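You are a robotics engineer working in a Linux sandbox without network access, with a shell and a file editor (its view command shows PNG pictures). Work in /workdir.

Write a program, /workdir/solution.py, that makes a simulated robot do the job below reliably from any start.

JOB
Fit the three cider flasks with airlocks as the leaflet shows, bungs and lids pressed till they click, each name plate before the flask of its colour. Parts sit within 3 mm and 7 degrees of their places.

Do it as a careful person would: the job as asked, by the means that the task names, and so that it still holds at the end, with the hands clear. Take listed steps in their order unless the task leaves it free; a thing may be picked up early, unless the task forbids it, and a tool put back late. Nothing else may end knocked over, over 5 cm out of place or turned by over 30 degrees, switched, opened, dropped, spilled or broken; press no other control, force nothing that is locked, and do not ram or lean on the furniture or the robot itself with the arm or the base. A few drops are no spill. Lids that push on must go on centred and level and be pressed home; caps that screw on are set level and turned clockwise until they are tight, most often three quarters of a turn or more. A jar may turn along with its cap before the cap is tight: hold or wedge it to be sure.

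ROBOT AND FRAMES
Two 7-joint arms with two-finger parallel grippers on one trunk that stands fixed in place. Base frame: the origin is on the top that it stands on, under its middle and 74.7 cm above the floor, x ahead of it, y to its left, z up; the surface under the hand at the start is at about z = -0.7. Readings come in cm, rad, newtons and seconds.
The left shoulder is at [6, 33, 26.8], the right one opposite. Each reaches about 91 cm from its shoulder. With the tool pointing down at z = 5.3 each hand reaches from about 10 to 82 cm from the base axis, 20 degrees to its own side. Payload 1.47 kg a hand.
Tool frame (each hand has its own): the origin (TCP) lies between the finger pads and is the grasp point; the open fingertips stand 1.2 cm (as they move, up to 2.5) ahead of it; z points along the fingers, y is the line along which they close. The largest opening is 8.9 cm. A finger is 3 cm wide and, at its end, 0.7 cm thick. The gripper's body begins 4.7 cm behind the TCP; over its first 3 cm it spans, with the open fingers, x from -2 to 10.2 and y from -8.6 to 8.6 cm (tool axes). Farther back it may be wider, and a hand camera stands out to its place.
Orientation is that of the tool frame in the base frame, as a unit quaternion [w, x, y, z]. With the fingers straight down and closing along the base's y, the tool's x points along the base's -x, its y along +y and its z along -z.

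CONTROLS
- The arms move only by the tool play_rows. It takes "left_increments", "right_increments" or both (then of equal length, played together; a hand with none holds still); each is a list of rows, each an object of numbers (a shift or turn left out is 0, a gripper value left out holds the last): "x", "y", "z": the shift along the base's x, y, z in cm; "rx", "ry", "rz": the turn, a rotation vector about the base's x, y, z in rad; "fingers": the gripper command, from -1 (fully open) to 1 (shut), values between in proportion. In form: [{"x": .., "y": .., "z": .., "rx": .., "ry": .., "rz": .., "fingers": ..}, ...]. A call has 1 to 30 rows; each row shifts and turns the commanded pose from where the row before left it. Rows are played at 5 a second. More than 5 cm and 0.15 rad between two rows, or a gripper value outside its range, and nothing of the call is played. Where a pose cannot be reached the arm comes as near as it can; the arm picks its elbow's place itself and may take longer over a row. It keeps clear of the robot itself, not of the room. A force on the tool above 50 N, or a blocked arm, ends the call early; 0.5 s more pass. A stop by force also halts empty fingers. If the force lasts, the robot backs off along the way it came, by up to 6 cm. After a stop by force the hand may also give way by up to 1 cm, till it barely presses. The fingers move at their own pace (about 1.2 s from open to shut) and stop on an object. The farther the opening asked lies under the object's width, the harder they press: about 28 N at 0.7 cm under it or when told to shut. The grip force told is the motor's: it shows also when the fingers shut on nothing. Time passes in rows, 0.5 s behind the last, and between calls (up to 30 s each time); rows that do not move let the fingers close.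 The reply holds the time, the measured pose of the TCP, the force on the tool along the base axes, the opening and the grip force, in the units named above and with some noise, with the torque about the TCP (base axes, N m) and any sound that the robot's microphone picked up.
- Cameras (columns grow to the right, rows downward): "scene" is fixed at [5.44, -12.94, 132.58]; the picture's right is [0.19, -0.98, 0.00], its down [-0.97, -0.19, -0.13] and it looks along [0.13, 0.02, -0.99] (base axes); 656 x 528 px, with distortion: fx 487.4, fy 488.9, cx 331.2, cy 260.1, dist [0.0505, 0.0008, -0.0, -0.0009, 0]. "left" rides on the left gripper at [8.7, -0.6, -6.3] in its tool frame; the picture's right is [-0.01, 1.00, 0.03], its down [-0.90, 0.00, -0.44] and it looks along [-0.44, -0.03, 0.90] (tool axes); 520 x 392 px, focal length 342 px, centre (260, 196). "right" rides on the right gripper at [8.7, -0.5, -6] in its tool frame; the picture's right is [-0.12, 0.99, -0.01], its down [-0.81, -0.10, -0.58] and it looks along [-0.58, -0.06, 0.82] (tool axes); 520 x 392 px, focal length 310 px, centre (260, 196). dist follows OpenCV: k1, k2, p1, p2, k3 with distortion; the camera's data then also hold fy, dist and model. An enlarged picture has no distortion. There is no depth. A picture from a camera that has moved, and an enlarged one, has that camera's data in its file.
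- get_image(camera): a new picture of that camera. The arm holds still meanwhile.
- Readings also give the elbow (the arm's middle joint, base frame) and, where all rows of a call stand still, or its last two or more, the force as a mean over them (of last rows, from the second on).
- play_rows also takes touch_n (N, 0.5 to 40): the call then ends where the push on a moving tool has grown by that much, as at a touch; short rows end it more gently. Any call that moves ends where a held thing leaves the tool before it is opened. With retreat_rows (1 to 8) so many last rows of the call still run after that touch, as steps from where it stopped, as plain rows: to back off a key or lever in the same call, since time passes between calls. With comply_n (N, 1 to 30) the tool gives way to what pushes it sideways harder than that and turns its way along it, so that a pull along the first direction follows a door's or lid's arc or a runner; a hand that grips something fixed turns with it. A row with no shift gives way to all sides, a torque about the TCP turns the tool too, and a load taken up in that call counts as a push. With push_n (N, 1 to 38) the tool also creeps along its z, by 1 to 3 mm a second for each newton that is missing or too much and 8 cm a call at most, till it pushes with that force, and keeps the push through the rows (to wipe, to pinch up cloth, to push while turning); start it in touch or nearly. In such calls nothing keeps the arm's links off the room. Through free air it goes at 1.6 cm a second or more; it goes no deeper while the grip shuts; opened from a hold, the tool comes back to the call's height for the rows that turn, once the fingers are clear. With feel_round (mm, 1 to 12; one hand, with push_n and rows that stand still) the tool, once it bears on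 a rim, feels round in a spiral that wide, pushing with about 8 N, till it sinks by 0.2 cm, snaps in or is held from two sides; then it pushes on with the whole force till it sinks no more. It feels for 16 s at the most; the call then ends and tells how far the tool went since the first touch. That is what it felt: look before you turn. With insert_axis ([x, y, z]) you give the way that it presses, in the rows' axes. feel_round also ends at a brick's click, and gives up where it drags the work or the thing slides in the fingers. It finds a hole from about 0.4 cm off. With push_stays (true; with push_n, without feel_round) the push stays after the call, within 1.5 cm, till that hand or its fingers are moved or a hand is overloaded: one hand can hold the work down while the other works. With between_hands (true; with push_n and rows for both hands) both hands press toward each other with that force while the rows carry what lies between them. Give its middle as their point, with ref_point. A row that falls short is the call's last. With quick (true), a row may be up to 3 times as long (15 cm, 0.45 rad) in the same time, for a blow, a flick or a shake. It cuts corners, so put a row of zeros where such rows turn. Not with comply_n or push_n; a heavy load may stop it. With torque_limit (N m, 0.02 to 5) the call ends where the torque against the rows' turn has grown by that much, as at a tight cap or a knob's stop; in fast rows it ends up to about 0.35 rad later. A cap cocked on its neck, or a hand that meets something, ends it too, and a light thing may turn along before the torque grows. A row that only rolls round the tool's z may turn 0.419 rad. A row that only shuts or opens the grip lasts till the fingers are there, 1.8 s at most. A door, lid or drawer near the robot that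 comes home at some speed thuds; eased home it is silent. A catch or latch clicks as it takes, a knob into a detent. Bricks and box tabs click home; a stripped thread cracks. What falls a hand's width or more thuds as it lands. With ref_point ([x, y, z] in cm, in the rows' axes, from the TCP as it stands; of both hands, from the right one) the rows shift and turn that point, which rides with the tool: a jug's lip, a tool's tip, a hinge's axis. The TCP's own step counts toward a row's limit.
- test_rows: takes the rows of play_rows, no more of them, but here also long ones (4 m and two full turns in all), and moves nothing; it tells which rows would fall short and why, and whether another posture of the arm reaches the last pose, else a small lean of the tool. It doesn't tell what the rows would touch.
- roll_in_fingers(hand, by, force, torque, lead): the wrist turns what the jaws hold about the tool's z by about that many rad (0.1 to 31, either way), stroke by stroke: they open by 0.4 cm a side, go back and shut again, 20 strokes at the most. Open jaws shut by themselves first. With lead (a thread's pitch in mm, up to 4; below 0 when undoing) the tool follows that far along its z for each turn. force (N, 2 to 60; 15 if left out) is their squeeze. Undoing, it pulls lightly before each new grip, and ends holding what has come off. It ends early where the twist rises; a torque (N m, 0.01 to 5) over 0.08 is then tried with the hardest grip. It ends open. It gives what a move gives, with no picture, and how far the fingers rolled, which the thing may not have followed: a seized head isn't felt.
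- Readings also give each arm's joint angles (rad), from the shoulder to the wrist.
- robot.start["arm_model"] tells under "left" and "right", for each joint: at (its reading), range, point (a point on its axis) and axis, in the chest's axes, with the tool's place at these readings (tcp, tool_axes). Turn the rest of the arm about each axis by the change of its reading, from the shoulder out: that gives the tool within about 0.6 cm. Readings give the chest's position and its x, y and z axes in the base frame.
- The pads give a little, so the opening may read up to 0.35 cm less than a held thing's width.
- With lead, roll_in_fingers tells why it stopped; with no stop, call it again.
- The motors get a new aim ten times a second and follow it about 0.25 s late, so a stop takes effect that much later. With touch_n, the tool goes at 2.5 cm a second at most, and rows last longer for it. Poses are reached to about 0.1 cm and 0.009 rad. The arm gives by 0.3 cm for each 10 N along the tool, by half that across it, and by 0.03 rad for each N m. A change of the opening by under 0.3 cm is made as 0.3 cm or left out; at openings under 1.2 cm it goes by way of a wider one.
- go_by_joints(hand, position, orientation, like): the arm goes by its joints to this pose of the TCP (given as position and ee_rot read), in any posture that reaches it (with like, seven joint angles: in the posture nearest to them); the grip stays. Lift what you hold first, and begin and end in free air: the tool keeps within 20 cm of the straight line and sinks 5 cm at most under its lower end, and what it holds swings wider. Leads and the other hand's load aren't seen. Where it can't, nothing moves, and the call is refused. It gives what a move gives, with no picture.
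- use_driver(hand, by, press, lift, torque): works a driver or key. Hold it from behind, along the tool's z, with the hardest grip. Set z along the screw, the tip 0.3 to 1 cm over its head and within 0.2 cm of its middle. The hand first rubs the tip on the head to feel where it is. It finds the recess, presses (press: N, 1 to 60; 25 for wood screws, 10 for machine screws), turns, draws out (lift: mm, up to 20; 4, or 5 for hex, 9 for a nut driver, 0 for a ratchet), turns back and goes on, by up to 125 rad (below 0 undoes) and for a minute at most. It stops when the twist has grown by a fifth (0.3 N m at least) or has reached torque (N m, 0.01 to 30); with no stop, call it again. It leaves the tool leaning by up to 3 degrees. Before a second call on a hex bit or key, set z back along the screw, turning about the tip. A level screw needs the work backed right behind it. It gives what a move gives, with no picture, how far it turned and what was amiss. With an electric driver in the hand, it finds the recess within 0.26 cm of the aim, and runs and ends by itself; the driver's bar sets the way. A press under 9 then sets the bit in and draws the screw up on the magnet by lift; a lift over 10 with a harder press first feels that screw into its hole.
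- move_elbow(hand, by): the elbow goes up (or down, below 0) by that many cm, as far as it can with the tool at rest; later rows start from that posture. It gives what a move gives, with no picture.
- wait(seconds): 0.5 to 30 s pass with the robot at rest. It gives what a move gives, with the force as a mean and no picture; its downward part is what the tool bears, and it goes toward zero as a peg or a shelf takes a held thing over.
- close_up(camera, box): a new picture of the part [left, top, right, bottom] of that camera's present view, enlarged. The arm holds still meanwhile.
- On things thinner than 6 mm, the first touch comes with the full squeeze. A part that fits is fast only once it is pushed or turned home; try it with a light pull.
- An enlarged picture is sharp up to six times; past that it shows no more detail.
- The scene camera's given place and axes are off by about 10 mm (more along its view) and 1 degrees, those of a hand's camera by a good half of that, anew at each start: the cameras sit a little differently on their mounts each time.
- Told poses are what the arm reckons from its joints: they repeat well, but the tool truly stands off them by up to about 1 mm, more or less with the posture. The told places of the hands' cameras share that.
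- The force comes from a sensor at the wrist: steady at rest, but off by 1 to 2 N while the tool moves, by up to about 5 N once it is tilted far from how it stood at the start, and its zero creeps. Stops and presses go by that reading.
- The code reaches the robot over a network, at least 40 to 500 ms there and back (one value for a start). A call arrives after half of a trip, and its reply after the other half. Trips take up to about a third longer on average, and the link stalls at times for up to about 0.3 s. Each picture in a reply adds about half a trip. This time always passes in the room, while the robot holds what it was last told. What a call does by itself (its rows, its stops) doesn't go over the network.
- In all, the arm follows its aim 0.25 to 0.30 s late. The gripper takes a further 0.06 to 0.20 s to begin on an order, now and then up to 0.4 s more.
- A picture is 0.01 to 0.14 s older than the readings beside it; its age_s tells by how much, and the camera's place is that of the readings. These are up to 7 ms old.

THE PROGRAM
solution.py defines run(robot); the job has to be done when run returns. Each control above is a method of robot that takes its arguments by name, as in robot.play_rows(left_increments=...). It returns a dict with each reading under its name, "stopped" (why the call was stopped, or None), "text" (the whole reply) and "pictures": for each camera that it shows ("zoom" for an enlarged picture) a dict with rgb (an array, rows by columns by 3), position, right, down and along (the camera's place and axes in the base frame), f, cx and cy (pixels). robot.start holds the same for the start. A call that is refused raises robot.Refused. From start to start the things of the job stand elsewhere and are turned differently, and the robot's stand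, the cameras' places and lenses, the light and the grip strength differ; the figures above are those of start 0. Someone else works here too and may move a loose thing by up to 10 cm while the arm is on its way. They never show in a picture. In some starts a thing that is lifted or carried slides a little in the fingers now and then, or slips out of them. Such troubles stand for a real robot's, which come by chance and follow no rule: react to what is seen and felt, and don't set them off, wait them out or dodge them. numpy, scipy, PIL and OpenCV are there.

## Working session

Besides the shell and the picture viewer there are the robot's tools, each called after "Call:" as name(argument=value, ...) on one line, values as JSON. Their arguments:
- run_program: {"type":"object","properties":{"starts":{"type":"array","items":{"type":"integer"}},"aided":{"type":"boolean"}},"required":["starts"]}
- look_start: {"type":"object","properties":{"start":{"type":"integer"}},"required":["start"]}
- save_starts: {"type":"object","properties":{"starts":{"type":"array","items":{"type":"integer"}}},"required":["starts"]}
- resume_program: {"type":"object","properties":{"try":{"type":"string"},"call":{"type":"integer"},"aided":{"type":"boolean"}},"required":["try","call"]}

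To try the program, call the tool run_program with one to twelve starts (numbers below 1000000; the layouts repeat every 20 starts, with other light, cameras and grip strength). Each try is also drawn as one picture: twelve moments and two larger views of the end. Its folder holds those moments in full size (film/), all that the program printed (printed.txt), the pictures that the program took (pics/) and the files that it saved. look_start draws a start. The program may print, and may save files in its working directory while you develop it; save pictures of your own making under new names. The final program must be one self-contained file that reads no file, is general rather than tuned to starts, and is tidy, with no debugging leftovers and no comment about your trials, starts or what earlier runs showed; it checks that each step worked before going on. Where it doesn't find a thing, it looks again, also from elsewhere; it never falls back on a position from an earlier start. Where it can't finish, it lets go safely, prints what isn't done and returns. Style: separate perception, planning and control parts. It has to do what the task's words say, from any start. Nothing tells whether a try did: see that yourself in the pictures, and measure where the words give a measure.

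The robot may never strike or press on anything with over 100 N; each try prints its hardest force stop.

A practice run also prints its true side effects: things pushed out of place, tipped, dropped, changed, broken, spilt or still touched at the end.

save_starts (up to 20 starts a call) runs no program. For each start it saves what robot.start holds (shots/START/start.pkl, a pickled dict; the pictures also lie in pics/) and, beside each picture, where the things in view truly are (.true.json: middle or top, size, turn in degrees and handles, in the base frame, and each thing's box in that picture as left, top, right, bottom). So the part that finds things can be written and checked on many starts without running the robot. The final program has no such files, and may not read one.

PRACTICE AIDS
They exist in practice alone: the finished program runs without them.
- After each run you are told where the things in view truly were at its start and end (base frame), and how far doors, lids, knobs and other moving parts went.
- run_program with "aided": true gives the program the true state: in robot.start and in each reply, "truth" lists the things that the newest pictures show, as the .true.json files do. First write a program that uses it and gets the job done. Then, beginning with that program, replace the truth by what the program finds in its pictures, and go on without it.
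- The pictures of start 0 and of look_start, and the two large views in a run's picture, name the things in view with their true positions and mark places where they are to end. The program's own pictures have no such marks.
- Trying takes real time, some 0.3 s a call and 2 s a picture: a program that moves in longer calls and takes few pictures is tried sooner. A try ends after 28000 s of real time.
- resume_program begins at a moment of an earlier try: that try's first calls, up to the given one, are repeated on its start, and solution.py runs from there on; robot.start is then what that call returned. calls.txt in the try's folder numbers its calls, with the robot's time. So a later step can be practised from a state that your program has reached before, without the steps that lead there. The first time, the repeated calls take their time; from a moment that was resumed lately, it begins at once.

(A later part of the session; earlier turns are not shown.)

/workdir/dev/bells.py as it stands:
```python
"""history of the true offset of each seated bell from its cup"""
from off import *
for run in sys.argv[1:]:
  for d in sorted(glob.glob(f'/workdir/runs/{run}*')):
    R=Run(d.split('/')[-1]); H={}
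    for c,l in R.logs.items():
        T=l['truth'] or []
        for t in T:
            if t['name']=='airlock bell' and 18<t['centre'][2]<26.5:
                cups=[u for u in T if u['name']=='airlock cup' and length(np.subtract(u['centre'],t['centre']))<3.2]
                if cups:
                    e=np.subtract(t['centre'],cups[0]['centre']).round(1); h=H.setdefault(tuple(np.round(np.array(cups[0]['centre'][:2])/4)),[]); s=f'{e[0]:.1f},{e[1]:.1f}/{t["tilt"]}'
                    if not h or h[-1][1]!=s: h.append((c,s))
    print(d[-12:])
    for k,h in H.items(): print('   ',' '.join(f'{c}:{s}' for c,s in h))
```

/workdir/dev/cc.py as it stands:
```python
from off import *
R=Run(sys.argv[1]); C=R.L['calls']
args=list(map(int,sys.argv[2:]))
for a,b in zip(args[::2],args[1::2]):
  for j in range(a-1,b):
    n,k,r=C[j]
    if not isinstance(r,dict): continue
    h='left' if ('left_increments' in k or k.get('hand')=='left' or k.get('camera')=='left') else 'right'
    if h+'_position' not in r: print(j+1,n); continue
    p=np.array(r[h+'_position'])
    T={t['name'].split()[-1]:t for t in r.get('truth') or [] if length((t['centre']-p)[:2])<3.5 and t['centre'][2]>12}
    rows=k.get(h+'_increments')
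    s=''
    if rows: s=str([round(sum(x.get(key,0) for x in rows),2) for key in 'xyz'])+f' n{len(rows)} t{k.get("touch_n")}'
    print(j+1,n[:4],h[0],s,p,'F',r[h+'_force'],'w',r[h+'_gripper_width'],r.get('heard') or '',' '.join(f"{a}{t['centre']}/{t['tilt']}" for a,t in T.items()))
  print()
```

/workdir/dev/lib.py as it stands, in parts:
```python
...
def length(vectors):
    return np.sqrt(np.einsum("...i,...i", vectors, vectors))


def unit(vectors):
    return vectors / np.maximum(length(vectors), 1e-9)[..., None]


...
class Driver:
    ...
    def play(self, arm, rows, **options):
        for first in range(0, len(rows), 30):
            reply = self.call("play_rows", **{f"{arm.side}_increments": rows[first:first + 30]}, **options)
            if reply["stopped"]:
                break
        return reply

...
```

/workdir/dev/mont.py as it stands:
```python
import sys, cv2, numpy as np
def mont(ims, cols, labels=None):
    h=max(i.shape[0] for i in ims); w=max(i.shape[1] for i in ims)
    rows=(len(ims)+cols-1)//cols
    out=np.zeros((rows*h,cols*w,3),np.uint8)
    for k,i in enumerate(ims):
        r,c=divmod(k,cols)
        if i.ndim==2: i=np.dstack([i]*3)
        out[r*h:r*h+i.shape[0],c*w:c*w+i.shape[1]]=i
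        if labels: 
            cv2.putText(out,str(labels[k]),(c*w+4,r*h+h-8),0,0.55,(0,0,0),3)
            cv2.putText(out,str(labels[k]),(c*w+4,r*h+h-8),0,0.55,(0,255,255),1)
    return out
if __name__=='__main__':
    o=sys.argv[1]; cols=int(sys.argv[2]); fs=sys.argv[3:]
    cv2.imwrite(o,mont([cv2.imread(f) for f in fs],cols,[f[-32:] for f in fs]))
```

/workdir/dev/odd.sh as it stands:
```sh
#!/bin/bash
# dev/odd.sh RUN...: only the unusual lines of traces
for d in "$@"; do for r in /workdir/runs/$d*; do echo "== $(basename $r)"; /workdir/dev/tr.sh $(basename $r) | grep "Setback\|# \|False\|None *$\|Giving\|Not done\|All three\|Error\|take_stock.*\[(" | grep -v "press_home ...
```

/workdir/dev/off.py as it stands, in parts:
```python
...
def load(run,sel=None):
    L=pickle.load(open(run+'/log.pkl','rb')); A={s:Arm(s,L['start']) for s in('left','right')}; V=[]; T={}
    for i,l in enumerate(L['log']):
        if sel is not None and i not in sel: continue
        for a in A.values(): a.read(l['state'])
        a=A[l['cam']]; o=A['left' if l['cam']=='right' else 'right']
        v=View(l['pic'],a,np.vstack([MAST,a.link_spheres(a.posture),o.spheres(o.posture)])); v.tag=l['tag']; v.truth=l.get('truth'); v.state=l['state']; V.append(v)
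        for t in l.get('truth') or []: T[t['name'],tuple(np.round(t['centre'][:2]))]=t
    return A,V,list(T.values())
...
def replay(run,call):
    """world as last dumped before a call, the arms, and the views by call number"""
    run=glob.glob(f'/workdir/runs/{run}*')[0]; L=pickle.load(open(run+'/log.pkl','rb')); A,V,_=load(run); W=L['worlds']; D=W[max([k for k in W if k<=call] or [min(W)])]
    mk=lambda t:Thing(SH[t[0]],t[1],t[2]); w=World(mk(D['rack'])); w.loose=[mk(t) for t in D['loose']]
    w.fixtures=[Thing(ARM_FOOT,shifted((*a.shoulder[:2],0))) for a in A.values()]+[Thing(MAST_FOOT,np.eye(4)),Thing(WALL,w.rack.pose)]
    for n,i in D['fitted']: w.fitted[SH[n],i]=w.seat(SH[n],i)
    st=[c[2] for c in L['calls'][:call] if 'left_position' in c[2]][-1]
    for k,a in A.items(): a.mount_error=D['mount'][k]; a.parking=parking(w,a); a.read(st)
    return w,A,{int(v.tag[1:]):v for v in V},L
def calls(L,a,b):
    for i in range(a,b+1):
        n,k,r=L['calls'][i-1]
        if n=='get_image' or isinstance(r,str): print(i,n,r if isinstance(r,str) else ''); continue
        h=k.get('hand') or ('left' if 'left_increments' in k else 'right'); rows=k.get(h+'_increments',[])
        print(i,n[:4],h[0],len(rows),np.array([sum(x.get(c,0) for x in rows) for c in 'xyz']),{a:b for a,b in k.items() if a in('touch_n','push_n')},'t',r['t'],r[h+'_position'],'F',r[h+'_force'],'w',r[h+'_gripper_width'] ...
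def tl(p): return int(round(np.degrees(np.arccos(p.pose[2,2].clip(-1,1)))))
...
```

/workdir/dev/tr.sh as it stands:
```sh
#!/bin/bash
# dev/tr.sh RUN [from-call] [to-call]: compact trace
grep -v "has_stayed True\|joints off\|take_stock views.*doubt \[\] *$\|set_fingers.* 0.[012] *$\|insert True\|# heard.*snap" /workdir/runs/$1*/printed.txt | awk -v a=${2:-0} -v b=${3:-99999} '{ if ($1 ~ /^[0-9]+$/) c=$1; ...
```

Call:
run_program(starts=[129,132,136,121], aided=true)

```text
start 129: the program ran to its end; ended at 1328 s after 564 calls; force stops 0; side effects: none; picture: runs/042_start129/film.png
truly, at the start (base frame, cm): airlock cup middle [2.8, 19.4, 4.2], turned 75.0 degrees; airlock bell middle [36.7, 4.2, 1.9], turned -86.0 degrees; red name plate middle [66.5, -58.5, 3.1], turned 127.0 degrees; airlock cup middle [46.2, -5.9, 4.2], turned 26.0 degrees; airlock bell middle [48.7, 0.7, 1.9], turned 41.0 degrees; yellow name plate middle [61.4, -51.8, 3.1], turned 127.0 degrees; airlock cup middle [32.1, 23.9, 4.2], turned 54.0 degrees; airlock bell middle [19.4, 22.9, 1.9], turned 66.0 degrees; green name plate middle [56.3, -45.1, 3.1], turned 127.0 degrees; rubber bung middle [27.1, 9.6, 1.6], turned -145.0 degrees; airlock lid middle [64.3, -35.9, 1.3], turned 155.0 degrees; rubber bung middle [50.9, -14.5, 1.6], turned 64.0 degrees; airlock lid middle [37.5, 14.4, 1.3], turned 126.0 degrees; rubber bung middle [48.4, -48.7, 1.6], turned -155.0 degrees; airlock lid middle [71.5, -34.5, 1.3], turned -99.0 degrees; leaflet middle [50.7, 27.2, 13.5], turned -56.0 degrees
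truly, at the end (base frame, cm): airlock cup middle [40.0, -18.6, 22.1], turned -100.0 degrees; airlock bell middle [32.4, -7.5, 24.7], turned -100.0 degrees; red name plate middle [23.6, -13.6, 3.0], turned 124.0 degrees; airlock cup middle [47.7, -29.7, 22.1], turned 0.0 degrees; yellow name plate middle [31.3, -24.7, 3.0], turned -55.0 degrees; airlock cup middle [32.3, -7.5, 22.1], turned 19.0 degrees; airlock bell middle [40.2, -18.6, 24.7], turned 7.0 degrees; green name plate middle [39.0, -35.7, 3.0], turned -55.0 degrees; rubber bung middle [40.0, -18.6, 19.1], turned 172.0 degrees; airlock lid middle [32.3, -7.5, 26.4], turned -154.0 degrees; rubber bung middle [32.3, -7.5, 19.1], turned 82.0 degrees; airlock lid middle [40.0, -18.6, 26.4], turned 88.0 degrees; rubber bung middle [47.7, -29.7, 19.1], turned -144.0 degrees; airlock lid middle [47.7, -29.7, 26.4], turned -100.0 degrees
07 -0.06  0.  ] 
 455 1135 centre [ 0.01 -0.02  0.09] 
 455 1135 insert True clicks 3 
 456 1136 set_fingers 3.38 -> 3.35 0.0 
 459 1139 rack_offset [ 0.07 -0.05  0.  ] 
 459 1139 find_seated [ 0.06 -0.02  0.  ]/0 err[-0.23  0.13  0.02]/0 
 460 1142 next_transfer ======== right lid@[37.6  14.29  1.34]/0 w4.7 tilt 0->0 seat True 
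 461 1144 set_fingers 5.96 -> 5.97 0.0 
 464 1150 follow_up lid@[37.49 14.4   1.34]/0 err[-0.01  0.    0.04]/0 share 1.00 like 0.35 losses 1 
 466 1156 has_stayed True 
 469 1162 set_fingers 3.16 -> 4.83 28.1 
 476 1172 find_held moved [-0.14 -0.05  0.17] 0.1deg err[-0.2  -0.01 -0.14]/0 
 476 1172 rack_offset [-0.01 -0.    0.  ] 
 489 1191 centre [ 0.03 -0.01 -0.03] 
 489 1191 insert True clicks 3 
 490 1192 set_fingers 5.53 -> 5.51 0.1 
 492 1196 set_fingers 1.50 -> 1.51 0.1 
  # heard 494 snap
 494 1202 sink 40 -> 0.01 side [0.   0.06] clicks 4 
 494 1202 press_home None clicks 4 
 498 1207 next_transfer ======== right lid@[ 64.25 -35.94   1.34]/0 w4.7 tilt 0->0 seat True 
 499 1210 set_fingers 5.96 -> 5.99 0.1 
 502 1215 follow_up lid@[ 64.29 -35.89   1.34]/0 err[-0.01  0.01  0.04]/0 share 1.00 like 0.34 losses 1 
 504 1220 has_stayed True 
 507 1226 set_fingers 3.16 -> 4.72 27.6 
 514 1237 find_held moved [-0.13 -0.05  0.16] 0.2deg err[-0.09 -0.06 -0.12]/0 
 514 1237 rack_offset [-0.05  0.06  0.  ] 
 524 1252 centre [ 0.02 -0.04 -0.01] 
 524 1252 insert True clicks 4 
 525 1253 set_fingers 5.42 -> 5.40 0.1 
 527 1257 set_fingers 1.50 -> 1.51 0.1 
  # heard 529 snap
 529 1262 sink 40 -> -0.00 side [0.08 0.12] clicks 5 
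 529 1262 press_home None clicks 5 
 533 1268 next_transfer ======== right lid@[ 71.49 -34.5    1.34]/0 w4.7 tilt 0->0 seat True 
 534 1270 set_fingers 5.96 -> 5.97 0.0 
 537 1276 follow_up lid@[ 71.54 -34.48   1.34]/0 err[0.04 0.02 0.04]/0 share 1.00 like 0.36 losses 1 
 539 1283 has_stayed True 
 542 1289 set_fingers 3.16 -> 4.48 27.6 
 549 1300 find_held moved [ 0.   -0.05  0.19] 0.1deg err[-0.11  0.06 -0.11]/0 
 549 1300 rack_offset [ 0.09 -0.04  0.  ] 
 551 1302 find_held moved [-0.01  0.    0.  ] 0.1deg err[-0.17  0.01 -0.14]/0 
 551 1302 rack_offset [ 0.07 -0.04  0.  ] 
 554 1307 centre [-0.01 -0.03  0.01] 
 554 1307 insert True clicks 5 
 555 1309 set_fingers 5.36 -> 5.40 0.1 
 557 1313 set_fingers 1.50 -> 1.49 0.0 
  # heard 559 snap
 559 1318 sink 40 -> -0.00 side [0.01 0.13] clicks 6 
 559 1318 press_home None clicks 6 
All three flasks are fitted.
  # calls 564 pics 81 sim 1327 robot wall 1469 own 257

start 132: the program ran to its end; ended at 1306 s after 697 calls; force stops 0; side effects: none; picture: runs/042_start132/film.png
truly, at the start (base frame, cm): airlock cup middle [41.4, -7.6, 3.3], turned 140.0 degrees; airlock bell middle [25.7, 24.8, 1.3], turned 147.0 degrees; red name plate middle [28.7, -59.4, 2.4], turned 147.0 degrees; airlock cup middle [49.8, -7.6, 3.3], turned 55.0 degrees; airlock bell middle [12.3, 2.2, 1.3], turned 76.0 degrees; yellow name plate middle [22.5, -55.4, 2.4], turned -33.0 degrees; airlock cup middle [32.6, 17.1, 3.3], turned -34.0 degrees; airlock bell middle [46.3, -37.0, 1.3], turned -133.0 degrees; green name plate middle [16.3, -51.4, 2.4], turned -33.0 degrees; rubber bung middle [55.2, -8.4, 1.0], turned -17.0 degrees; airlock lid middle [45.8, 11.1, 0.8], turned 86.0 degrees; rubber bung middle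 [62.4, -30.6, 1.0], turned 47.0 degrees; airlock lid middle [46.1, -52.9, 0.8], turned 116.0 degrees; rubber bung middle [38.2, 10.5, 1.0], turned -127.0 degrees; leaflet middle [59.6, 20.5, 12.5], turned -79.0 degrees; airlock rest middle [25.2, 7.8, 0.9], turned -62.0 degrees
truly, at the end (base frame, cm): airlock cup middle [30.8, -13.1, 19.0], turned 123.0 degrees; red name plate middle [28.8, -59.3, 2.4], turned 147.0 degrees; airlock cup middle [35.9, -36.3, 19.0], turned 16.0 degrees; yellow name plate middle [24.3, -26.6, 2.3], turned 102.0 degrees; airlock cup middle [33.3, -24.7, 19.0], turned -87.0 degrees; green name plate middle [26.8, -38.3, 2.3], turned -77.0 degrees; rubber bung middle [30.8, -13.1, 16.4], turned -40.0 degrees; airlock lid middle [33.3, -24.7, 22.8], turned 50.0 degrees; rubber bung middle [35.9, -36.3, 16.4], turned 40.0 degrees; airlock lid middle [30.8, -13.1, 22.8], turned -172.0 degrees; rubber bung middle [33.3, -24.7, 16.4], turned -162.0 degrees; airlock lid middle [35.9, -36.3, 22.8], turned 53.0 degrees
e plate', 1)] doubt [] 
 589 1139 look_at [ 75.73 -72.67   0.56] [('right', array([ 74.45, -68.19,  45.09]))] 
 589 1139 take_stock views 15 missing [('red name plate', 1)] doubt [] 
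 591 1141 look_at [ 29.73 -86.94   0.56] [('right', array([ 32.48, -95.75,  44.43]))] 
 591 1141 take_stock views 16 missing [('red name plate', 1)] doubt [] 
 591 1141 next_transfer ======== left lid@[45.62 11.89  0.74]/0 w4.1 tilt 15->15 seat True 
 592 1145 set_fingers 5.36 -> 5.36 0.0 
 597 1154 follow_up lid@[45.64 11.98  0.74]/0 err[-0.06  0.08 -0.06]/0 share 1.00 like 0.53 losses 1 
 599 1160 has_stayed True 
 602 1164 set_fingers 2.56 -> 3.76 27.9 
 609 1173 find_held moved [ 0.22 -0.08  0.13] 0.1deg err[ 0.   -0.   -0.13]/1 
 609 1173 rack_offset [0.05 0.01 0.  ] 
 616 1182 centre [-0.   -0.01  0.04] 
 616 1182 insert True clicks 3 
 617 1183 set_fingers 4.76 -> 4.76 0.1 
 619 1186 set_fingers 1.50 -> 1.48 0.0 
  # heard 621 snap
 621 1192 sink 40 -> 0.05 side [ 0.03 -0.37] clicks 4 
 621 1192 press_home None clicks 4 
 625 1196 next_transfer ======== right lid@[ 46.08 -52.94   0.74]/0 w4.1 tilt 0->0 seat True 
 626 1199 set_fingers 5.37 -> 5.32 0.0 
 632 1212 follow_up lid@[ 46.04 -53.03   0.74]/0 err[-0.06 -0.13 -0.06]/0 share 1.00 like 0.51 losses 1 
 634 1218 has_stayed True 
 637 1222 set_fingers 2.57 -> 4.16 28.0 
 644 1232 find_held moved [-0.04  0.19  0.11] 0.1deg err[ 0.08 -0.07 -0.12]/0 
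 644 1232 rack_offset [ 0.16 -0.09  0.  ] 
 654 1243 centre [-0.   -0.03 -0.05] 
 654 1243 insert True clicks 4 
 655 1244 set_fingers 4.86 -> 4.84 0.1 
 657 1247 set_fingers 1.50 -> 1.48 0.1 
  # heard 659 snap
 659 1252 sink 40 -> -0.01 side [0.06 0.11] clicks 5 
 659 1252 press_home None clicks 5 
 663 1256 next_transfer ======== right lid@[ 42.09 -70.95   0.74]/0 w4.1 tilt 0->0 seat True 
 664 1258 set_fingers 5.37 -> 5.36 0.2 
 667 1263 follow_up lid@[ 41.98 -70.93   0.74]/0 err[-0.12 -0.13 -0.06]/0 share 1.00 like 0.53 losses 1 
 669 1268 has_stayed True 
 672 1272 set_fingers 2.57 -> 4.16 28.1 
 679 1281 find_held moved [0.   0.19 0.15] 0.1deg err[-0.03 -0.2  -0.15]/0 
 679 1281 rack_offset [-0.05 -0.21  0.  ] 
 687 1290 centre [0.01 0.03 0.01] 
 687 1290 insert True clicks 5 
 688 1291 set_fingers 4.82 -> 4.84 0.1 
 690 1294 set_fingers 1.50 -> 1.52 0.1 
  # heard 692 snap, snap
 692 1299 sink 40 -> 0.01 side [ 0.11 -0.09] clicks 6 
 692 1299 press_home None clicks 6 
Not done: the name plate of the left flask.
  # calls 697 pics 124 sim 1306 robot wall 1484 own 191

start 136: the program ran to its end; ended at 1252 s after 656 calls; force stops 0; side effects: none; picture: runs/042_start136/film.png
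truly, at the start (base frame, cm): airlock cup middle [32.1, -15.1, 3.2], turned -67.0 degrees; airlock bell middle [36.4, -70.9, 1.1], turned -3.0 degrees; red name plate middle [8.8, -77.1, 2.2], turned 82.0 degrees; airlock cup middle [28.3, -1.9, 3.2], turned 169.0 degrees; airlock bell middle [13.1, 4.3, 1.1], turned 96.0 degrees; yellow name plate middle [10.5, -61.5, 2.2], turned 84.0 degrees; airlock cup middle [6.7, 9.2, 3.2], turned -170.0 degrees; airlock bell middle [32.3, -5.4, 1.1], turned -132.0 degrees; green name plate middle [9.7, -69.3, 2.2], turned 84.0 degrees; rubber bung middle [3.8, -60.2, 0.8], turned -51.0 degrees; airlock lid middle [42.1, 5.2, 0.5], turned -54.0 degrees; rubber bung middle [36.3, -0.5, 0.8], turned -143.0 degrees; airlock lid middle [38.4, -36.8, 0.5], turned -177.0 degrees; rubber bung middle [17.6, -63.7, 0.8], turned -102.0 degrees; airlock lid middle [31.2, -52.9, 0.5], turned -134.0 degrees; slotted block middle [9.7, -69.3, 0.1], turned -96.0 degrees
truly, at the end (base frame, cm): airlock cup middle [18.5, -46.6, 19.8], turned -140.0 degrees; red name plate middle [13.6, -20.1, 2.1], turned -102.0 degrees; airlock cup middle [23.3, -22.0, 19.8], turned -142.0 degrees; yellow name plate middle [10.7, -61.6, 2.2], turned 83.0 degrees; airlock cup middle [20.8, -34.3, 19.8], turned 135.0 degrees; airlock bell middle [23.4, -22.2, 22.2], turned -72.0 degrees; green name plate middle [8.9, -44.7, 2.1], turned 79.0 degrees; rubber bung middle [23.2, -22.0, 17.0], turned 89.0 degrees; airlock lid middle [20.8, -34.3, 23.8], turned 27.0 degrees; rubber bung middle [20.8, -34.3, 17.0], turned 167.0 degrees; airlock lid middle [23.3, -22.0, 23.8], turned 173.0 degrees; airlock lid middle [18.5, -46.6, 23.8], turned -130.0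 degrees
080 has_stayed True 
 566 1085 set_fingers 2.80 -> 4.17 27.5 
 573 1097 find_held moved [-0.08 -0.12  0.41] 0.2deg err[ 0.    0.11 -0.1 ]/1 
 573 1097 rack_offset [0.02 0.04 0.  ] 
 575 1099 find_held moved [ 0. -0. -0.] 0.0deg err[ 0.06  0.11 -0.16]/0 
 575 1099 rack_offset [0.02 0.05 0.  ] 
 578 1104 centre [ 0.01 -0.01 -0.  ] 
 578 1104 insert True clicks 3 
 579 1106 set_fingers 5.00 -> 4.99 0.2 
 581 1109 set_fingers 1.50 -> 1.48 0.0 
  # heard 583 snap
 583 1114 sink 40 -> 0.03 side [0.14 0.03] clicks 4 
 583 1114 press_home None clicks 4 
 587 1119 next_transfer ======== left lid@[ 38.42 -36.85   0.59]/0 w4.3 tilt 15->15 seat True 
 588 1122 set_fingers 5.60 -> 5.66 0.1 
 593 1134 follow_up lid@[ 38.47 -36.83   0.59]/0 err[ 0.07 -0.03  0.09]/0 share 1.00 like 0.41 losses 3 
 595 1140 has_stayed True 
 598 1146 set_fingers 2.80 -> 4.21 28.2 
  # joints off 602 left [ 1.32  0.06 -0.05  1.66 -0.01  1.17  0.03] [ 1.18  0.06  0.1   1.66 -0.01  1.17  0.04] None
 605 1157 find_held moved [-0.08 -0.05  0.13] 0.1deg err[ 0.09 -0.04 -0.1 ]/0 
 605 1157 rack_offset [ 0.09 -0.03  0.  ] 
 611 1167 centre [ 0.02 -0.02 -0.  ] 
 611 1167 insert True clicks 4 
 612 1169 set_fingers 5.00 -> 4.99 0.0 
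 614 1172 set_fingers 1.50 -> 1.52 0.1 
  # heard 616 snap
 616 1178 sink 40 -> -0.04 side [ 0.07 -0.31] clicks 5 
 616 1178 press_home None clicks 5 
 620 1183 next_transfer ======== right lid@[ 31.32 -52.87   0.59]/0 w4.3 tilt 15->15 seat True 
 621 1187 set_fingers 5.60 -> 5.62 0.0 
  # joints off 622 left [-0.13 -0.02  0.07  1.33 -0.01  1.6   0.02] [ 0.38 -0.02 -0.43  1.32 -0.02  1.61  0.03] None
  # joints off 623 left [-1.4  -0.1   0.    1.    0.    2.04  0.  ] [-1.18 -0.1  -0.18  1.   -0.03  2.04  0.02] None
 626 1200 follow_up lid@[ 31.4  -52.89   0.59]/0 err[0.2  0.01 0.09]/0 share 1.00 like 0.48 losses 3 
 628 1205 has_stayed True 
 631 1211 set_fingers 2.80 -> 4.21 27.7 
 638 1224 find_held moved [-0.08 -0.09  0.22] 0.0deg err[ 0.12  0.01 -0.13]/0 
 638 1224 rack_offset [ 0.07 -0.13  0.  ] 
 640 1226 find_held moved [-0. -0. -0.] 0.1deg err[ 0.04  0.08 -0.1 ]/0 
 640 1226 rack_offset [ 0.08 -0.14  0.  ] 
 646 1235 centre [ 0.    0.   -0.04] 
 646 1235 insert True clicks 5 
 647 1236 set_fingers 5.00 -> 5.07 0.0 
 649 1239 set_fingers 1.50 -> 1.48 0.0 
  # heard 651 snap
 651 1244 sink 40 -> -0.07 side [ 0.07 -0.05] clicks 6 
 651 1244 press_home None clicks 6 
Not done: the name plate of the middle flask.
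  # calls 656 pics 79 sim 1252 robot wall 1473 own 137

start 121: the program ran to its end; ended at 1047 s after 466 calls; force stops 0; side effects: none; picture: runs/042_start121/film.png
truly, at the start (base frame, cm): airlock cup middle [55.6, 42.5, 2.8], turned -101.0 degrees; airlock bell middle [72.9, 31.9, 0.9], turned 159.0 degrees; red name plate middle [26.1, 6.6, 1.9], turned -155.0 degrees; airlock cup middle [92.1, 47.8, 2.8], turned 39.0 degrees; airlock bell middle [65.8, 58.3, 0.9], turned 160.0 degrees; yellow name plate middle [13.1, 0.5, 1.9], turned -155.0 degrees; airlock cup middle [86.5, 63.5, 2.8], turned -115.0 degrees; airlock bell middle [75.7, 16.0, 0.9], turned 0.0 degrees; green name plate middle [19.6, 3.5, 1.9], turned 25.0 degrees; rubber bung middle [21.0, 18.9, 0.6], turned -36.0 degrees; airlock lid middle [63.1, 9.6, 0.4], turned 86.0 degrees; airlock lid middle [9.9, -12.1, 0.4], turned -27.0 degrees; rubber bung middle [82.5, 25.0, 0.6], turned -158.0 degrees; airlock lid middle [46.4, -3.4, 0.4], turned 74.0 degrees; slotted block middle [19.6, 3.5, 0.0], turned -155.0 degrees
truly, at the end (base frame, cm): airlock cup middle [56.7, 28.4, 18.2], turned -117.0 degrees; airlock bell middle [56.7, 28.0, 20.4], turned 161.0 degrees; red name plate middle [52.1, 36.1, 1.8], turned 30.0 degrees; airlock cup middle [46.8, 22.5, 18.2], turned -119.0 degrees; yellow name plate middle [42.0, 30.3, 1.8], turned 31.0 degrees; airlock cup middle [93.6, 56.8, 1.2], turned -134.0 degrees; airlock bell middle [75.7, 16.0, 0.9], turned 0.0 degrees; green name plate middle [32.1, 24.3, 1.8], turned 31.0 degrees; rubber bung middle [56.7, 28.4, 15.6], turned 11.0 degrees; airlock lid middle [46.8, 22.5, 21.8], turned 86.0 degrees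; rubber bung middle [36.8, 16.6, 15.6], turned 26.0 degrees; airlock lid middle [9.9, -12.1, 0.4], turned -27.0 degrees; rubber bung middle [46.7, 22.5, 15.6], turned -172.0 degrees; airlock lid middle [56.7, 28.4, 21.8], turned 105.0 degrees
[0.13 0.31 0.  ] 
 366  880 centre [ 0.03  0.   -0.07] 
 366  880 insert True clicks 3 
 367  882 set_fingers 3.00 -> 3.00 0.1 
 370  885 rack_offset [0.13 0.3  0.  ] 
 370  885 find_seated [ 0.12 -0.04  0.  ]/0 err[ 0.12 -0.05  0.04]/0 
 371  887 next_transfer ======== left bell@[73.08 31.8   0.9 ]/0 w2.3 tilt 0->0 seat True 
 372  888 set_fingers 3.60 -> 3.59 0.1 
 375  894 follow_up bell@[73.13 31.96  0.9 ]/0 err[0.23 0.06 0.  ]/0 share 1.00 like 0.51 losses 4 
 377  899 has_stayed True 
 380  905 set_fingers 1.60 -> 2.29 22.1 
 387  916 find_held moved [-0.1  -0.32  0.23] 0.2deg err[ 0.21  0.23 -0.17]/0 
 387  916 rack_offset [0.19 0.18 0.  ] 
 395  929 centre [-0.04 -0.01  0.06] 
 395  929 insert True clicks 3 
 396  931 set_fingers 3.00 -> 3.00 0.2 
 399  933 rack_offset [0.19 0.14 0.  ] 
 399  933 find_seated [-0.   -0.08  0.  ]/0 err[ 0.13 -0.08  0.04]/0 
 400  935 next_transfer ======== left lid@[63.3   9.42  0.39]/0 w4.0 tilt 0->0 seat True 
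 401  937 set_fingers 5.30 -> 5.31 0.0 
 404  942 follow_up lid@[63.44  9.6   0.39]/0 err[ 0.34  0.   -0.01]/0 share 1.00 like 0.46 losses 4 
 406  947 has_stayed True 
 409  952 set_fingers 2.50 -> 3.99 28.4 
 416  963 find_held moved [-0.12 -0.31  0.23] 0.1deg err[ 0.34  0.07 -0.18]/1 
 416  963 rack_offset [0.24 0.07 0.  ] 
 420  969 centre [ 0.01 -0.02  0.06] 
 420  969 insert True clicks 3 
 421  971 set_fingers 4.70 -> 4.68 0.0 
 423  974 set_fingers 1.50 -> 1.51 0.0 
  # heard 425 snap
 425  979 sink 40 -> 0.00 side [ 0.02 -0.12] clicks 4 
 425  979 press_home None clicks 4 
 429  984 next_transfer ======== left lid@[46.49 -3.61  0.39]/0 w4.0 tilt 0->0 seat True 
 430  986 set_fingers 5.30 -> 5.27 0.0 
 433  992 follow_up lid@[46.66 -3.53  0.39]/0 err[ 0.26 -0.13 -0.01]/0 share 1.00 like 0.50 losses 4 
 435  997 has_stayed True 
 438 1003 set_fingers 2.50 -> 3.93 27.7 
 445 1013 find_held moved [-0.11 -0.31  0.2 ] 0.1deg err[ 0.34  0.07 -0.19]/0 
 445 1013 rack_offset [0.24 0.08 0.  ] 
 455 1026 centre [-0.02 -0.02  0.02] 
 455 1026 insert True clicks 4 
 456 1028 set_fingers 4.70 -> 4.72 0.1 
 458 1031 set_fingers 1.50 -> 1.51 0.1 
  # heard 460 snap
 460 1037 sink 40 -> -0.08 side [0.1  0.03] clicks 5 
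 460 1037 press_home None clicks 5 
  # joints off 465 left [-0.64  0.01 -0.01  1.27  0.    1.75 -0.47] [-0.26  0.01 -0.39  1.28  0.    1.75 -0.48] None
Not done: the cup of the right flask, the bell of the right flask, the lid of the right flask.
  # calls 466 pics 74 sim 1047 robot wall 1209 own 215
```

```bash
cd /workdir/dev; python bells.py 042; ./odd.sh 042_start129 042_start136 042_start121 | grep -v "joints off"; ./tr.sh 042_start132 0 130 | grep -E "take_stock|next_tr|Setb|follow" | cut -c1-200 | head -14
```

```text
042_start121
    370:0.1,-0.1/0
    399:0.0,-0.1/0
042_start129
    403:0.1,0.0/0 502:0.2,0.0/0
    433:0.1,0.0/0
    459:0.2,0.0/0
042_start132
    460:0.1,0.0/0 632:0.0,-0.1/0
    491:0.0,0.0/0 667:0.0,-0.1/0
    519:0.0,0.0/0
042_start136
    461:0.1,0.0/0 593:0.3,0.0/0
    500:0.1,-0.1/0 626:0.1,-0.2/0
    555:-0.1,0.1/0
== 042_start129
 23 51 take_stock views 10 missing [('yellow', 1), ('bung', 1), ('cup', 1)] doubt [bung@[50.91 -14.47 1.49]/0 cup@[2.91 19.66 4.1]
 25 85 take_stock views 11 missing [('bung', 1), ('cup', 1)] doubt [bung@[50.88 -14.5 1.49]/0 cup@[2.91 19.66 4.1]/0] (30s)
 27 118 take_stock views 12 missing [('bung', 1), ('cup', 1)] doubt [bung@[50.88 -14.5 1.49]/0 cup@[2.91 19.66 4.1]/0] (28s)
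 29 150 take_stock views 13 missing [('bung', 1), ('cup', 1)] doubt [bung@[50.88 -14.5 1.49]/0 cup@[2.91 19.66 4.1]/0] (28s)
 31 181 take_stock views 14 missing [('bung', 1), ('cup', 1)] doubt [bung@[50.88 -14.5 1.49]/0 cup@[2.91 19.66 4.1]/0] (27s)
 # stop 76 stopped in row 10 (right hand): it sank and bears again, or is held from two sides
 # stop 97 stopped in row 11 (right hand): the held thing left the tool
 # heard 97 thud
Setback: the red has left the fingers.
 103 400 ==== left red@[24.19 -24.61 0.44]/90 w5.2 tilt 15->15 seat False (3s)
 129 468 ==== left red@[-22.64 13.55 0.44]/90 w5.2 tilt 60->30 seat False (2s)
All three flasks are fitted.
 # calls 564 pics 81 sim 1327 robot wall 1469 own 257
== 042_start136
 118 264 insert_edge_on False c0 
 151 311 insert_edge_on False c0 
 184 358 insert_edge_on False c0 
Setback: the green does not go into its place.
 245 465 insert_edge_on False c0 
 # stop 512 stopped in row 2 (right hand): the held thing left the tool
Setback: the fingers have not closed on the bell.
Not done: the of the middle flask.
 # calls 656 pics 79 sim 1252 robot wall 1473 own 137
== 042_start121
 24 51 take_stock views 10 missing [('red', 1), ('green', 1), ('cup', 2)] doubt [green@[19.42 3.54 1.68]/0 red@[26.06 6.53 1.68]/0
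 26 85 take_stock views 11 missing [('cup', 2)] doubt [] (14s)
 29 107 take_stock views 12 missing [('cup', 1)] doubt [] (11s)
 # refused go_by_joints it found no way there; nothing moved
 36 134 take_stock views 13 missing [('cup', 1)] doubt [] (11s)
 41 163 take_stock views 14 missing [('cup', 1)] doubt [] (11s)
 41 163 take_stock views 14 missing [('cup', 1)] doubt [] (11s)
 47 198 take_stock views 15 missing [('cup', 1)] doubt [] (11s)
 66 268 has_stayed False 
Setback: the yellow has been moved.
 256 664 has_stayed False 
Setback: the cup has been moved.
 286 736 insert False c3 
 # stop 297 stopped in row 10 (left hand): it sank and bears again, or is held from two sides
Not done: the cup of the right flask, the bell of the right flask, the lid of the right flask.
 # calls 466 pics 74 sim 1047 robot wall 1209 own 215
 25 45 take_stock views 10 missing [('red', 1), ('yellow', 1)] doubt [yellow@[22.42 -55.5 2.23]/0 red@[28.68 -59.51 2.23]/0 yellow@[28.52 -42.86 1.34]/90] (48s)
 27 78 take_stock views 11 missing [('red', 1), ('yellow', 1)] doubt [yellow@[39.71 -39.86 2.23]/0 yellow@[28.52 -42.86 1.34]/90] (7s)
 29 89 take_stock views 12 missing [('red', 1), ('yellow', 1)] doubt [yellow@[39.71 -39.86 2.23]/0 yellow@[28.52 -42.86 1.34]/90] (7s)
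 32 101 take_stock views 13 missing [('red', 1), ('yellow', 1)] doubt [yellow@[39.71 -39.86 2.23]/0 yellow@[28.52 -42.86 1.34]/90] (7s)
 35 112 take_stock views 14 missing [('red', 1)] doubt [yellow@[39.05 -40.55 2.23]/0 yellow@[28.52 -42.86 1.34]/90] (7s)
 84 231 follow_up yellow@[22.46 -55.23 2.34]/0 err[-0.04 0.17 -0.06]/0 s0.87 l0.66
```

```bash
cd /workdir/dev; python cc.py 042_start121 445 461 | cut -c1-230 | sed 's/bung.*//'
```

```text
445 get_image
446 play l [-0.0, -0.19, 0.25] n1 tNone [56.72 28.03 27.58] F [-1.0, 0.3, 0.4] w 3.93  cup[56.6, 28.4, 18.2]/0 bell[56.6, 28.3, 20.4]/0 
447 play l [0.05, 0.07, -2.03] n6 t4.0 [56.78 28.15 25.54] F [-0.9, 0.3, 0.5] w 3.93  cup[56.6, 28.4, 18.2]/0 bell[56.6, 28.3, 20.4]/0 
448 play l [-0.0, -0.03, 0.05] n1 tNone [56.79 28.15 25.59] F [-0.8, 0.4, 0.4] w 3.93  cup[56.6, 28.4, 18.2]/0 bell[56.6, 28.3, 20.4]/0 
449 play l [-0.01, -0.02, 0.02] n1 tNone [56.8  28.12 25.7 ] F [-1.0, 0.2, 0.6] w 3.93  cup[56.6, 28.4, 18.2]/0 bell[56.6, 28.3, 20.4]/0 
450 play l [-0.02, -0.01, -0.11] n1 tNone [56.75 28.04 25.59] F [-1.3, 0.3, 0.6] w 3.93  cup[56.6, 28.4, 18.2]/0 bell[56.6, 28.3, 20.4]/0 
451 play l [0.01, 0.03, -0.06] n1 tNone [56.81 28.14 25.48] F [-1.2, 0.4, 0.6] w 3.93  cup[56.6, 28.4, 18.2]/0 bell[56.6, 28.3, 20.4]/0 
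452 play l [-0.02, -0.02, 0.08] n1 tNone [56.75 28.03 25.6 ] F [-1.2, 0.5, 0.5] w 3.93  cup[56.6, 28.4, 18.2]/0 bell[56.6, 28.3, 20.4]/0 
453 play l [0.01, 0.04, 0.02] n1 tNone [56.82 28.15 25.58] F [-1.1, 0.3, 0.5] w 3.93  cup[56.6, 28.4, 18.2]/0 bell[56.6, 28.3, 20.4]/0 
454 play l [-0.03, -0.02, -0.05] n1 tNone [56.75 28.05 25.58] F [-0.9, 0.2, 0.5] w 3.93  cup[56.6, 28.4, 18.2]/0 bell[56.6, 28.3, 20.4]/0 
455 play l [0.01, 0.02, -0.05] n1 tNone [56.75 28.08 25.57] F [-1.0, 0.3, 0.5] w 3.93  cup[56.6, 28.4, 18.2]/0 bell[56.6, 28.3, 20.4]/0 
456 play l [0, 0, 0] n2 tNone [56.75 28.08 25.57] F [-1.0, 0.3, 0.5] w 4.72  cup[56.6, 28.4, 18.2]/0 bell[56.7, 28.1, 20.4]/4 
457 play l [0.0, 0.0, 1.17] n1 tNone [56.71 28.05 26.68] F [-1.1, 0.4, 0.5] w 4.72  cup[56.6, 28.4, 18.2]/0 bell[56.7, 28.0, 20.4]/0 
458 play l [0, 0, 0] n2 tNone [56.72 28.05 26.66] F [-1.1, 0.4, 0.5] w 1.51  cup[56.6, 28.4, 18.2]/0 bell[56.7, 28.0, 20.4]/0 
459 play l [0.0, 0.25, 0.08] n1 tNone [56.71 28.3  26.75] F [-1.3, 0.3, 0.3] w 1.51  cup[56.6, 28.4, 18.2]/0 bell[56.7, 28.0, 20.4]/0 
460 play l [0.0, 0.0, -5.61] n23 t40 [56.82 28.33 25.46] F [-2.2, 0.8, 3.3] w 1.51 snap cup[56.7, 28.4, 18.2]/0 bell[56.7, 28.0, 20.4]/1 
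461 play l [-0.11, -0.03, 1.29] n1 tNone [56.61 28.29 26.65] F [-1.0, 0.4, 0.5] w 1.47  cup[56.7, 28.4, 18.2]/0 bell[56.7, 28.0, 20.4]/1 
```

```bash
cd /workdir/dev; cat > liddrop.py <<'E'
"""true shift of the bell when a lid is let go and pressed, in the tool's level axes"""
from off import *
np.set_printoptions(formatter={'float':lambda x:'%+.2f'%x})
for run in sys.argv[1:]:
  for d in sorted(glob.glob(f'/workdir/runs/{run}*')):
    try: L=pickle.load(open(d+'/log.pkl','rb'))
    except Exception: continue
    C=L['calls']
    for i,(n,k,r) in enumerate(C):
        if n!='play_rows' or not isinstance(r,dict) or not isinstance(C[i-1][2],dict): continue
        h='left' if 'left_increments' in k else 'right'
        if 'fingers' not in k[h+'_increments'][0]: continue
        p=np.array(r[h+'_position'])
        def tr(j): return {t['name'].split()[-1]:t for t in C[j][2].get('truth') or [] if length((t['centre']-p)[:2])<3 and t['centre'][2]>12}
        a,b=tr(i-1),tr(i)
        if 'lid' not in a or 'cup' not in a or C[i-1][2][h+'_gripper_force']<5: continue
        w,x,y,z=r[h+'_ee_rot']; M=Rotation.from_quat([x,y,z,w]).as_matrix(); yy=unit(M[:,1]*(1,1,0)); xx=np.cross(yy,-Z); A=np.array([xx,yy,Z]).T
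        j0=max(j for j in range(i) if C[j][0]=='get_image')+1
        rel=np.mean([np.subtract(tr(j)['lid']['centre'],C[j][2][h+'_position']) for j in range(j0,i)],0)
        S=lambda u,v:(np.subtract(u['centre'],v['centre'])@A)[:2]
        e=tr(min(i+5,len(C)-1)); s=L['worlds'][max(L['worlds'])]['rack'][2]
        print(d[-3:],i+1,h[0],'s%.2f'%s,'t%+3d'%np.degrees(np.arcsin(M[:,2]@xx)),'w%.2f'%(C[i-1][2][h+'_gripper_width']/s),'lid',((rel+C[i-1][2][h+'_position']-a['cup']['centre'])@A)[:2],a['lid']['tilt'],'fall %.1f'%(a['lid']['centre'][2]-b['lid']['centre'][2]),
              *(['bell',S(a['bell'],a['cup']),'shift',S(b['bell'],a['bell']),b['bell']['tilt'],'end',S(e['bell'],e['cup'])] if 'bell' in a and 'bell' in e else []))
E
python liddrop.py 039 041 042
```

```text
120 427 r s1.07 t +0 w4.43 lid [+0.11 +0.02] 0 fall 0.8 bell [+0.08 +0.12] shift [+0.00 +0.00] 0 end [-0.03 +0.20]
120 457 r s1.07 t +0 w4.10 lid [+0.01 +0.01] 1 fall 0.9 bell [+0.13 -0.05] shift [+0.00 +0.00] 0 end [+0.18 +0.09]
120 495 r s1.07 t +0 w4.10 lid [+0.13 +0.07] 1 fall 0.7 bell [+0.09 -0.03] shift [+0.13 +0.06] 0 end [+0.22 +0.03]
122 473 l s0.98 t+15 w4.25 lid [-0.04 +0.03] 0 fall 0.9 bell [+0.00 +0.00] shift [+0.00 +0.00] 0 end [+0.00 +0.00]
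122 509 r s0.98 t +0 w4.41 lid [+0.07 -0.04] 0 fall 0.9 bell [-0.08 -0.06] shift [+0.00 +0.00] 0 end [-0.08 -0.06]
122 541 r s0.98 t+13 w3.92 lid [+0.02 +0.01] 2 fall 1.0 bell [-0.16 -0.16] shift [+0.09 +0.03] 0 end [-0.09 -0.03]
128 416 r s0.97 t-14 w4.17 lid [-0.01 +0.01] 0 fall 0.6 bell [+0.19 +0.11] shift [-0.06 -0.08] 0 end [+0.06 +0.08]
128 449 l s0.97 t +0 w4.10 lid [+0.09 -0.03] 0 fall 0.6 bell [+0.00 +0.00] shift [+0.00 +0.00] 0 end [+0.00 +0.00]
128 479 l s0.97 t +0 w4.27 lid [-0.00 +0.01] 0 fall 0.5 bell [+0.00 +0.00] shift [+0.00 +0.00] 0 end [-0.08 -0.07]
125 450 r s1.03 t-14 w4.04 lid [+0.08 -0.06] 0 fall 0.9 bell [+0.10 +0.01] shift [+0.00 +0.00] 0 end [+0.10 +0.01]
125 482 l s1.03 t +0 w4.07 lid [-0.01 +0.00] 0 fall 1.0 bell [-0.14 +0.02] shift [+0.00 +0.00] 0 end [+0.00 +0.00]
125 511 r s1.03 t-15 w4.23 lid [+0.04 +0.05] 0 fall 0.9 bell [+0.00 +0.00] shift [-0.08 +0.06] 0 end [-0.08 +0.06]
121 421 l s0.92 t +0 w4.32 lid [+0.20 +0.02] 0 fall 1.0 bell [+0.14 -0.04] shift [+0.00 +0.00] 0 end [+0.14 -0.04]
121 456 l s0.92 t +0 w4.25 lid [+0.16 +0.04] 0 fall 0.9 bell [+0.09 +0.05] shift [+0.22 +0.01] 4 end [+0.34 +0.20]
129 490 r s1.08 t +0 w4.48 lid [+0.10 +0.01] 0 fall 0.9 bell [+0.09 +0.03] shift [+0.00 +0.00] 0 end [+0.19 +0.07]
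129 525 r s1.08 t +0 w4.38 lid [+0.14 +0.02] 0 fall 0.9 bell [+0.06 +0.08] shift [+0.08 -0.06] 0 end [+0.06 +0.08]
129 555 r s1.08 t +0 w4.16 lid [+0.11 -0.01] 0 fall 0.9 bell [+0.20 +0.02] shift [+0.00 +0.00] 0 end [+0.19 +0.12]
132 617 l s0.94 t+15 w3.98 lid [+0.02 +0.00] 1 fall 0.9 bell [+0.05 -0.09] shift [+0.09 +0.05] 0 end [+0.09 +0.05]
132 655 r s0.94 t +0 w4.40 lid [+0.01 +0.06] 0 fall 0.8 bell [+0.00 +0.00] shift [+0.00 +0.00] 0 end [-0.07 +0.07]
132 688 r s0.94 t +0 w4.36 lid [-0.11 -0.07] 0 fall 0.7 bell [+0.00 +0.00] shift [+0.00 +0.00] 0 end [+0.00 +0.00]
136 579 r s1.00 t-14 w4.03 lid [+0.10 -0.02] 0 fall 0.9 bell [+0.10 -0.02] shift [+0.10 -0.02] 0 end [+0.29 -0.06]
136 612 l s1.00 t+15 w4.22 lid [+0.11 +0.04] 0 fall 0.8 bell [+0.13 -0.06] shift [+0.09 +0.03] 0 end [+0.22 -0.03]
136 647 r s1.00 t-14 w4.22 lid [+0.08 +0.04] 0 fall 0.8 bell [-0.14 -0.01] shift [+0.00 +0.00] 0 end [-0.14 -0.01]
```

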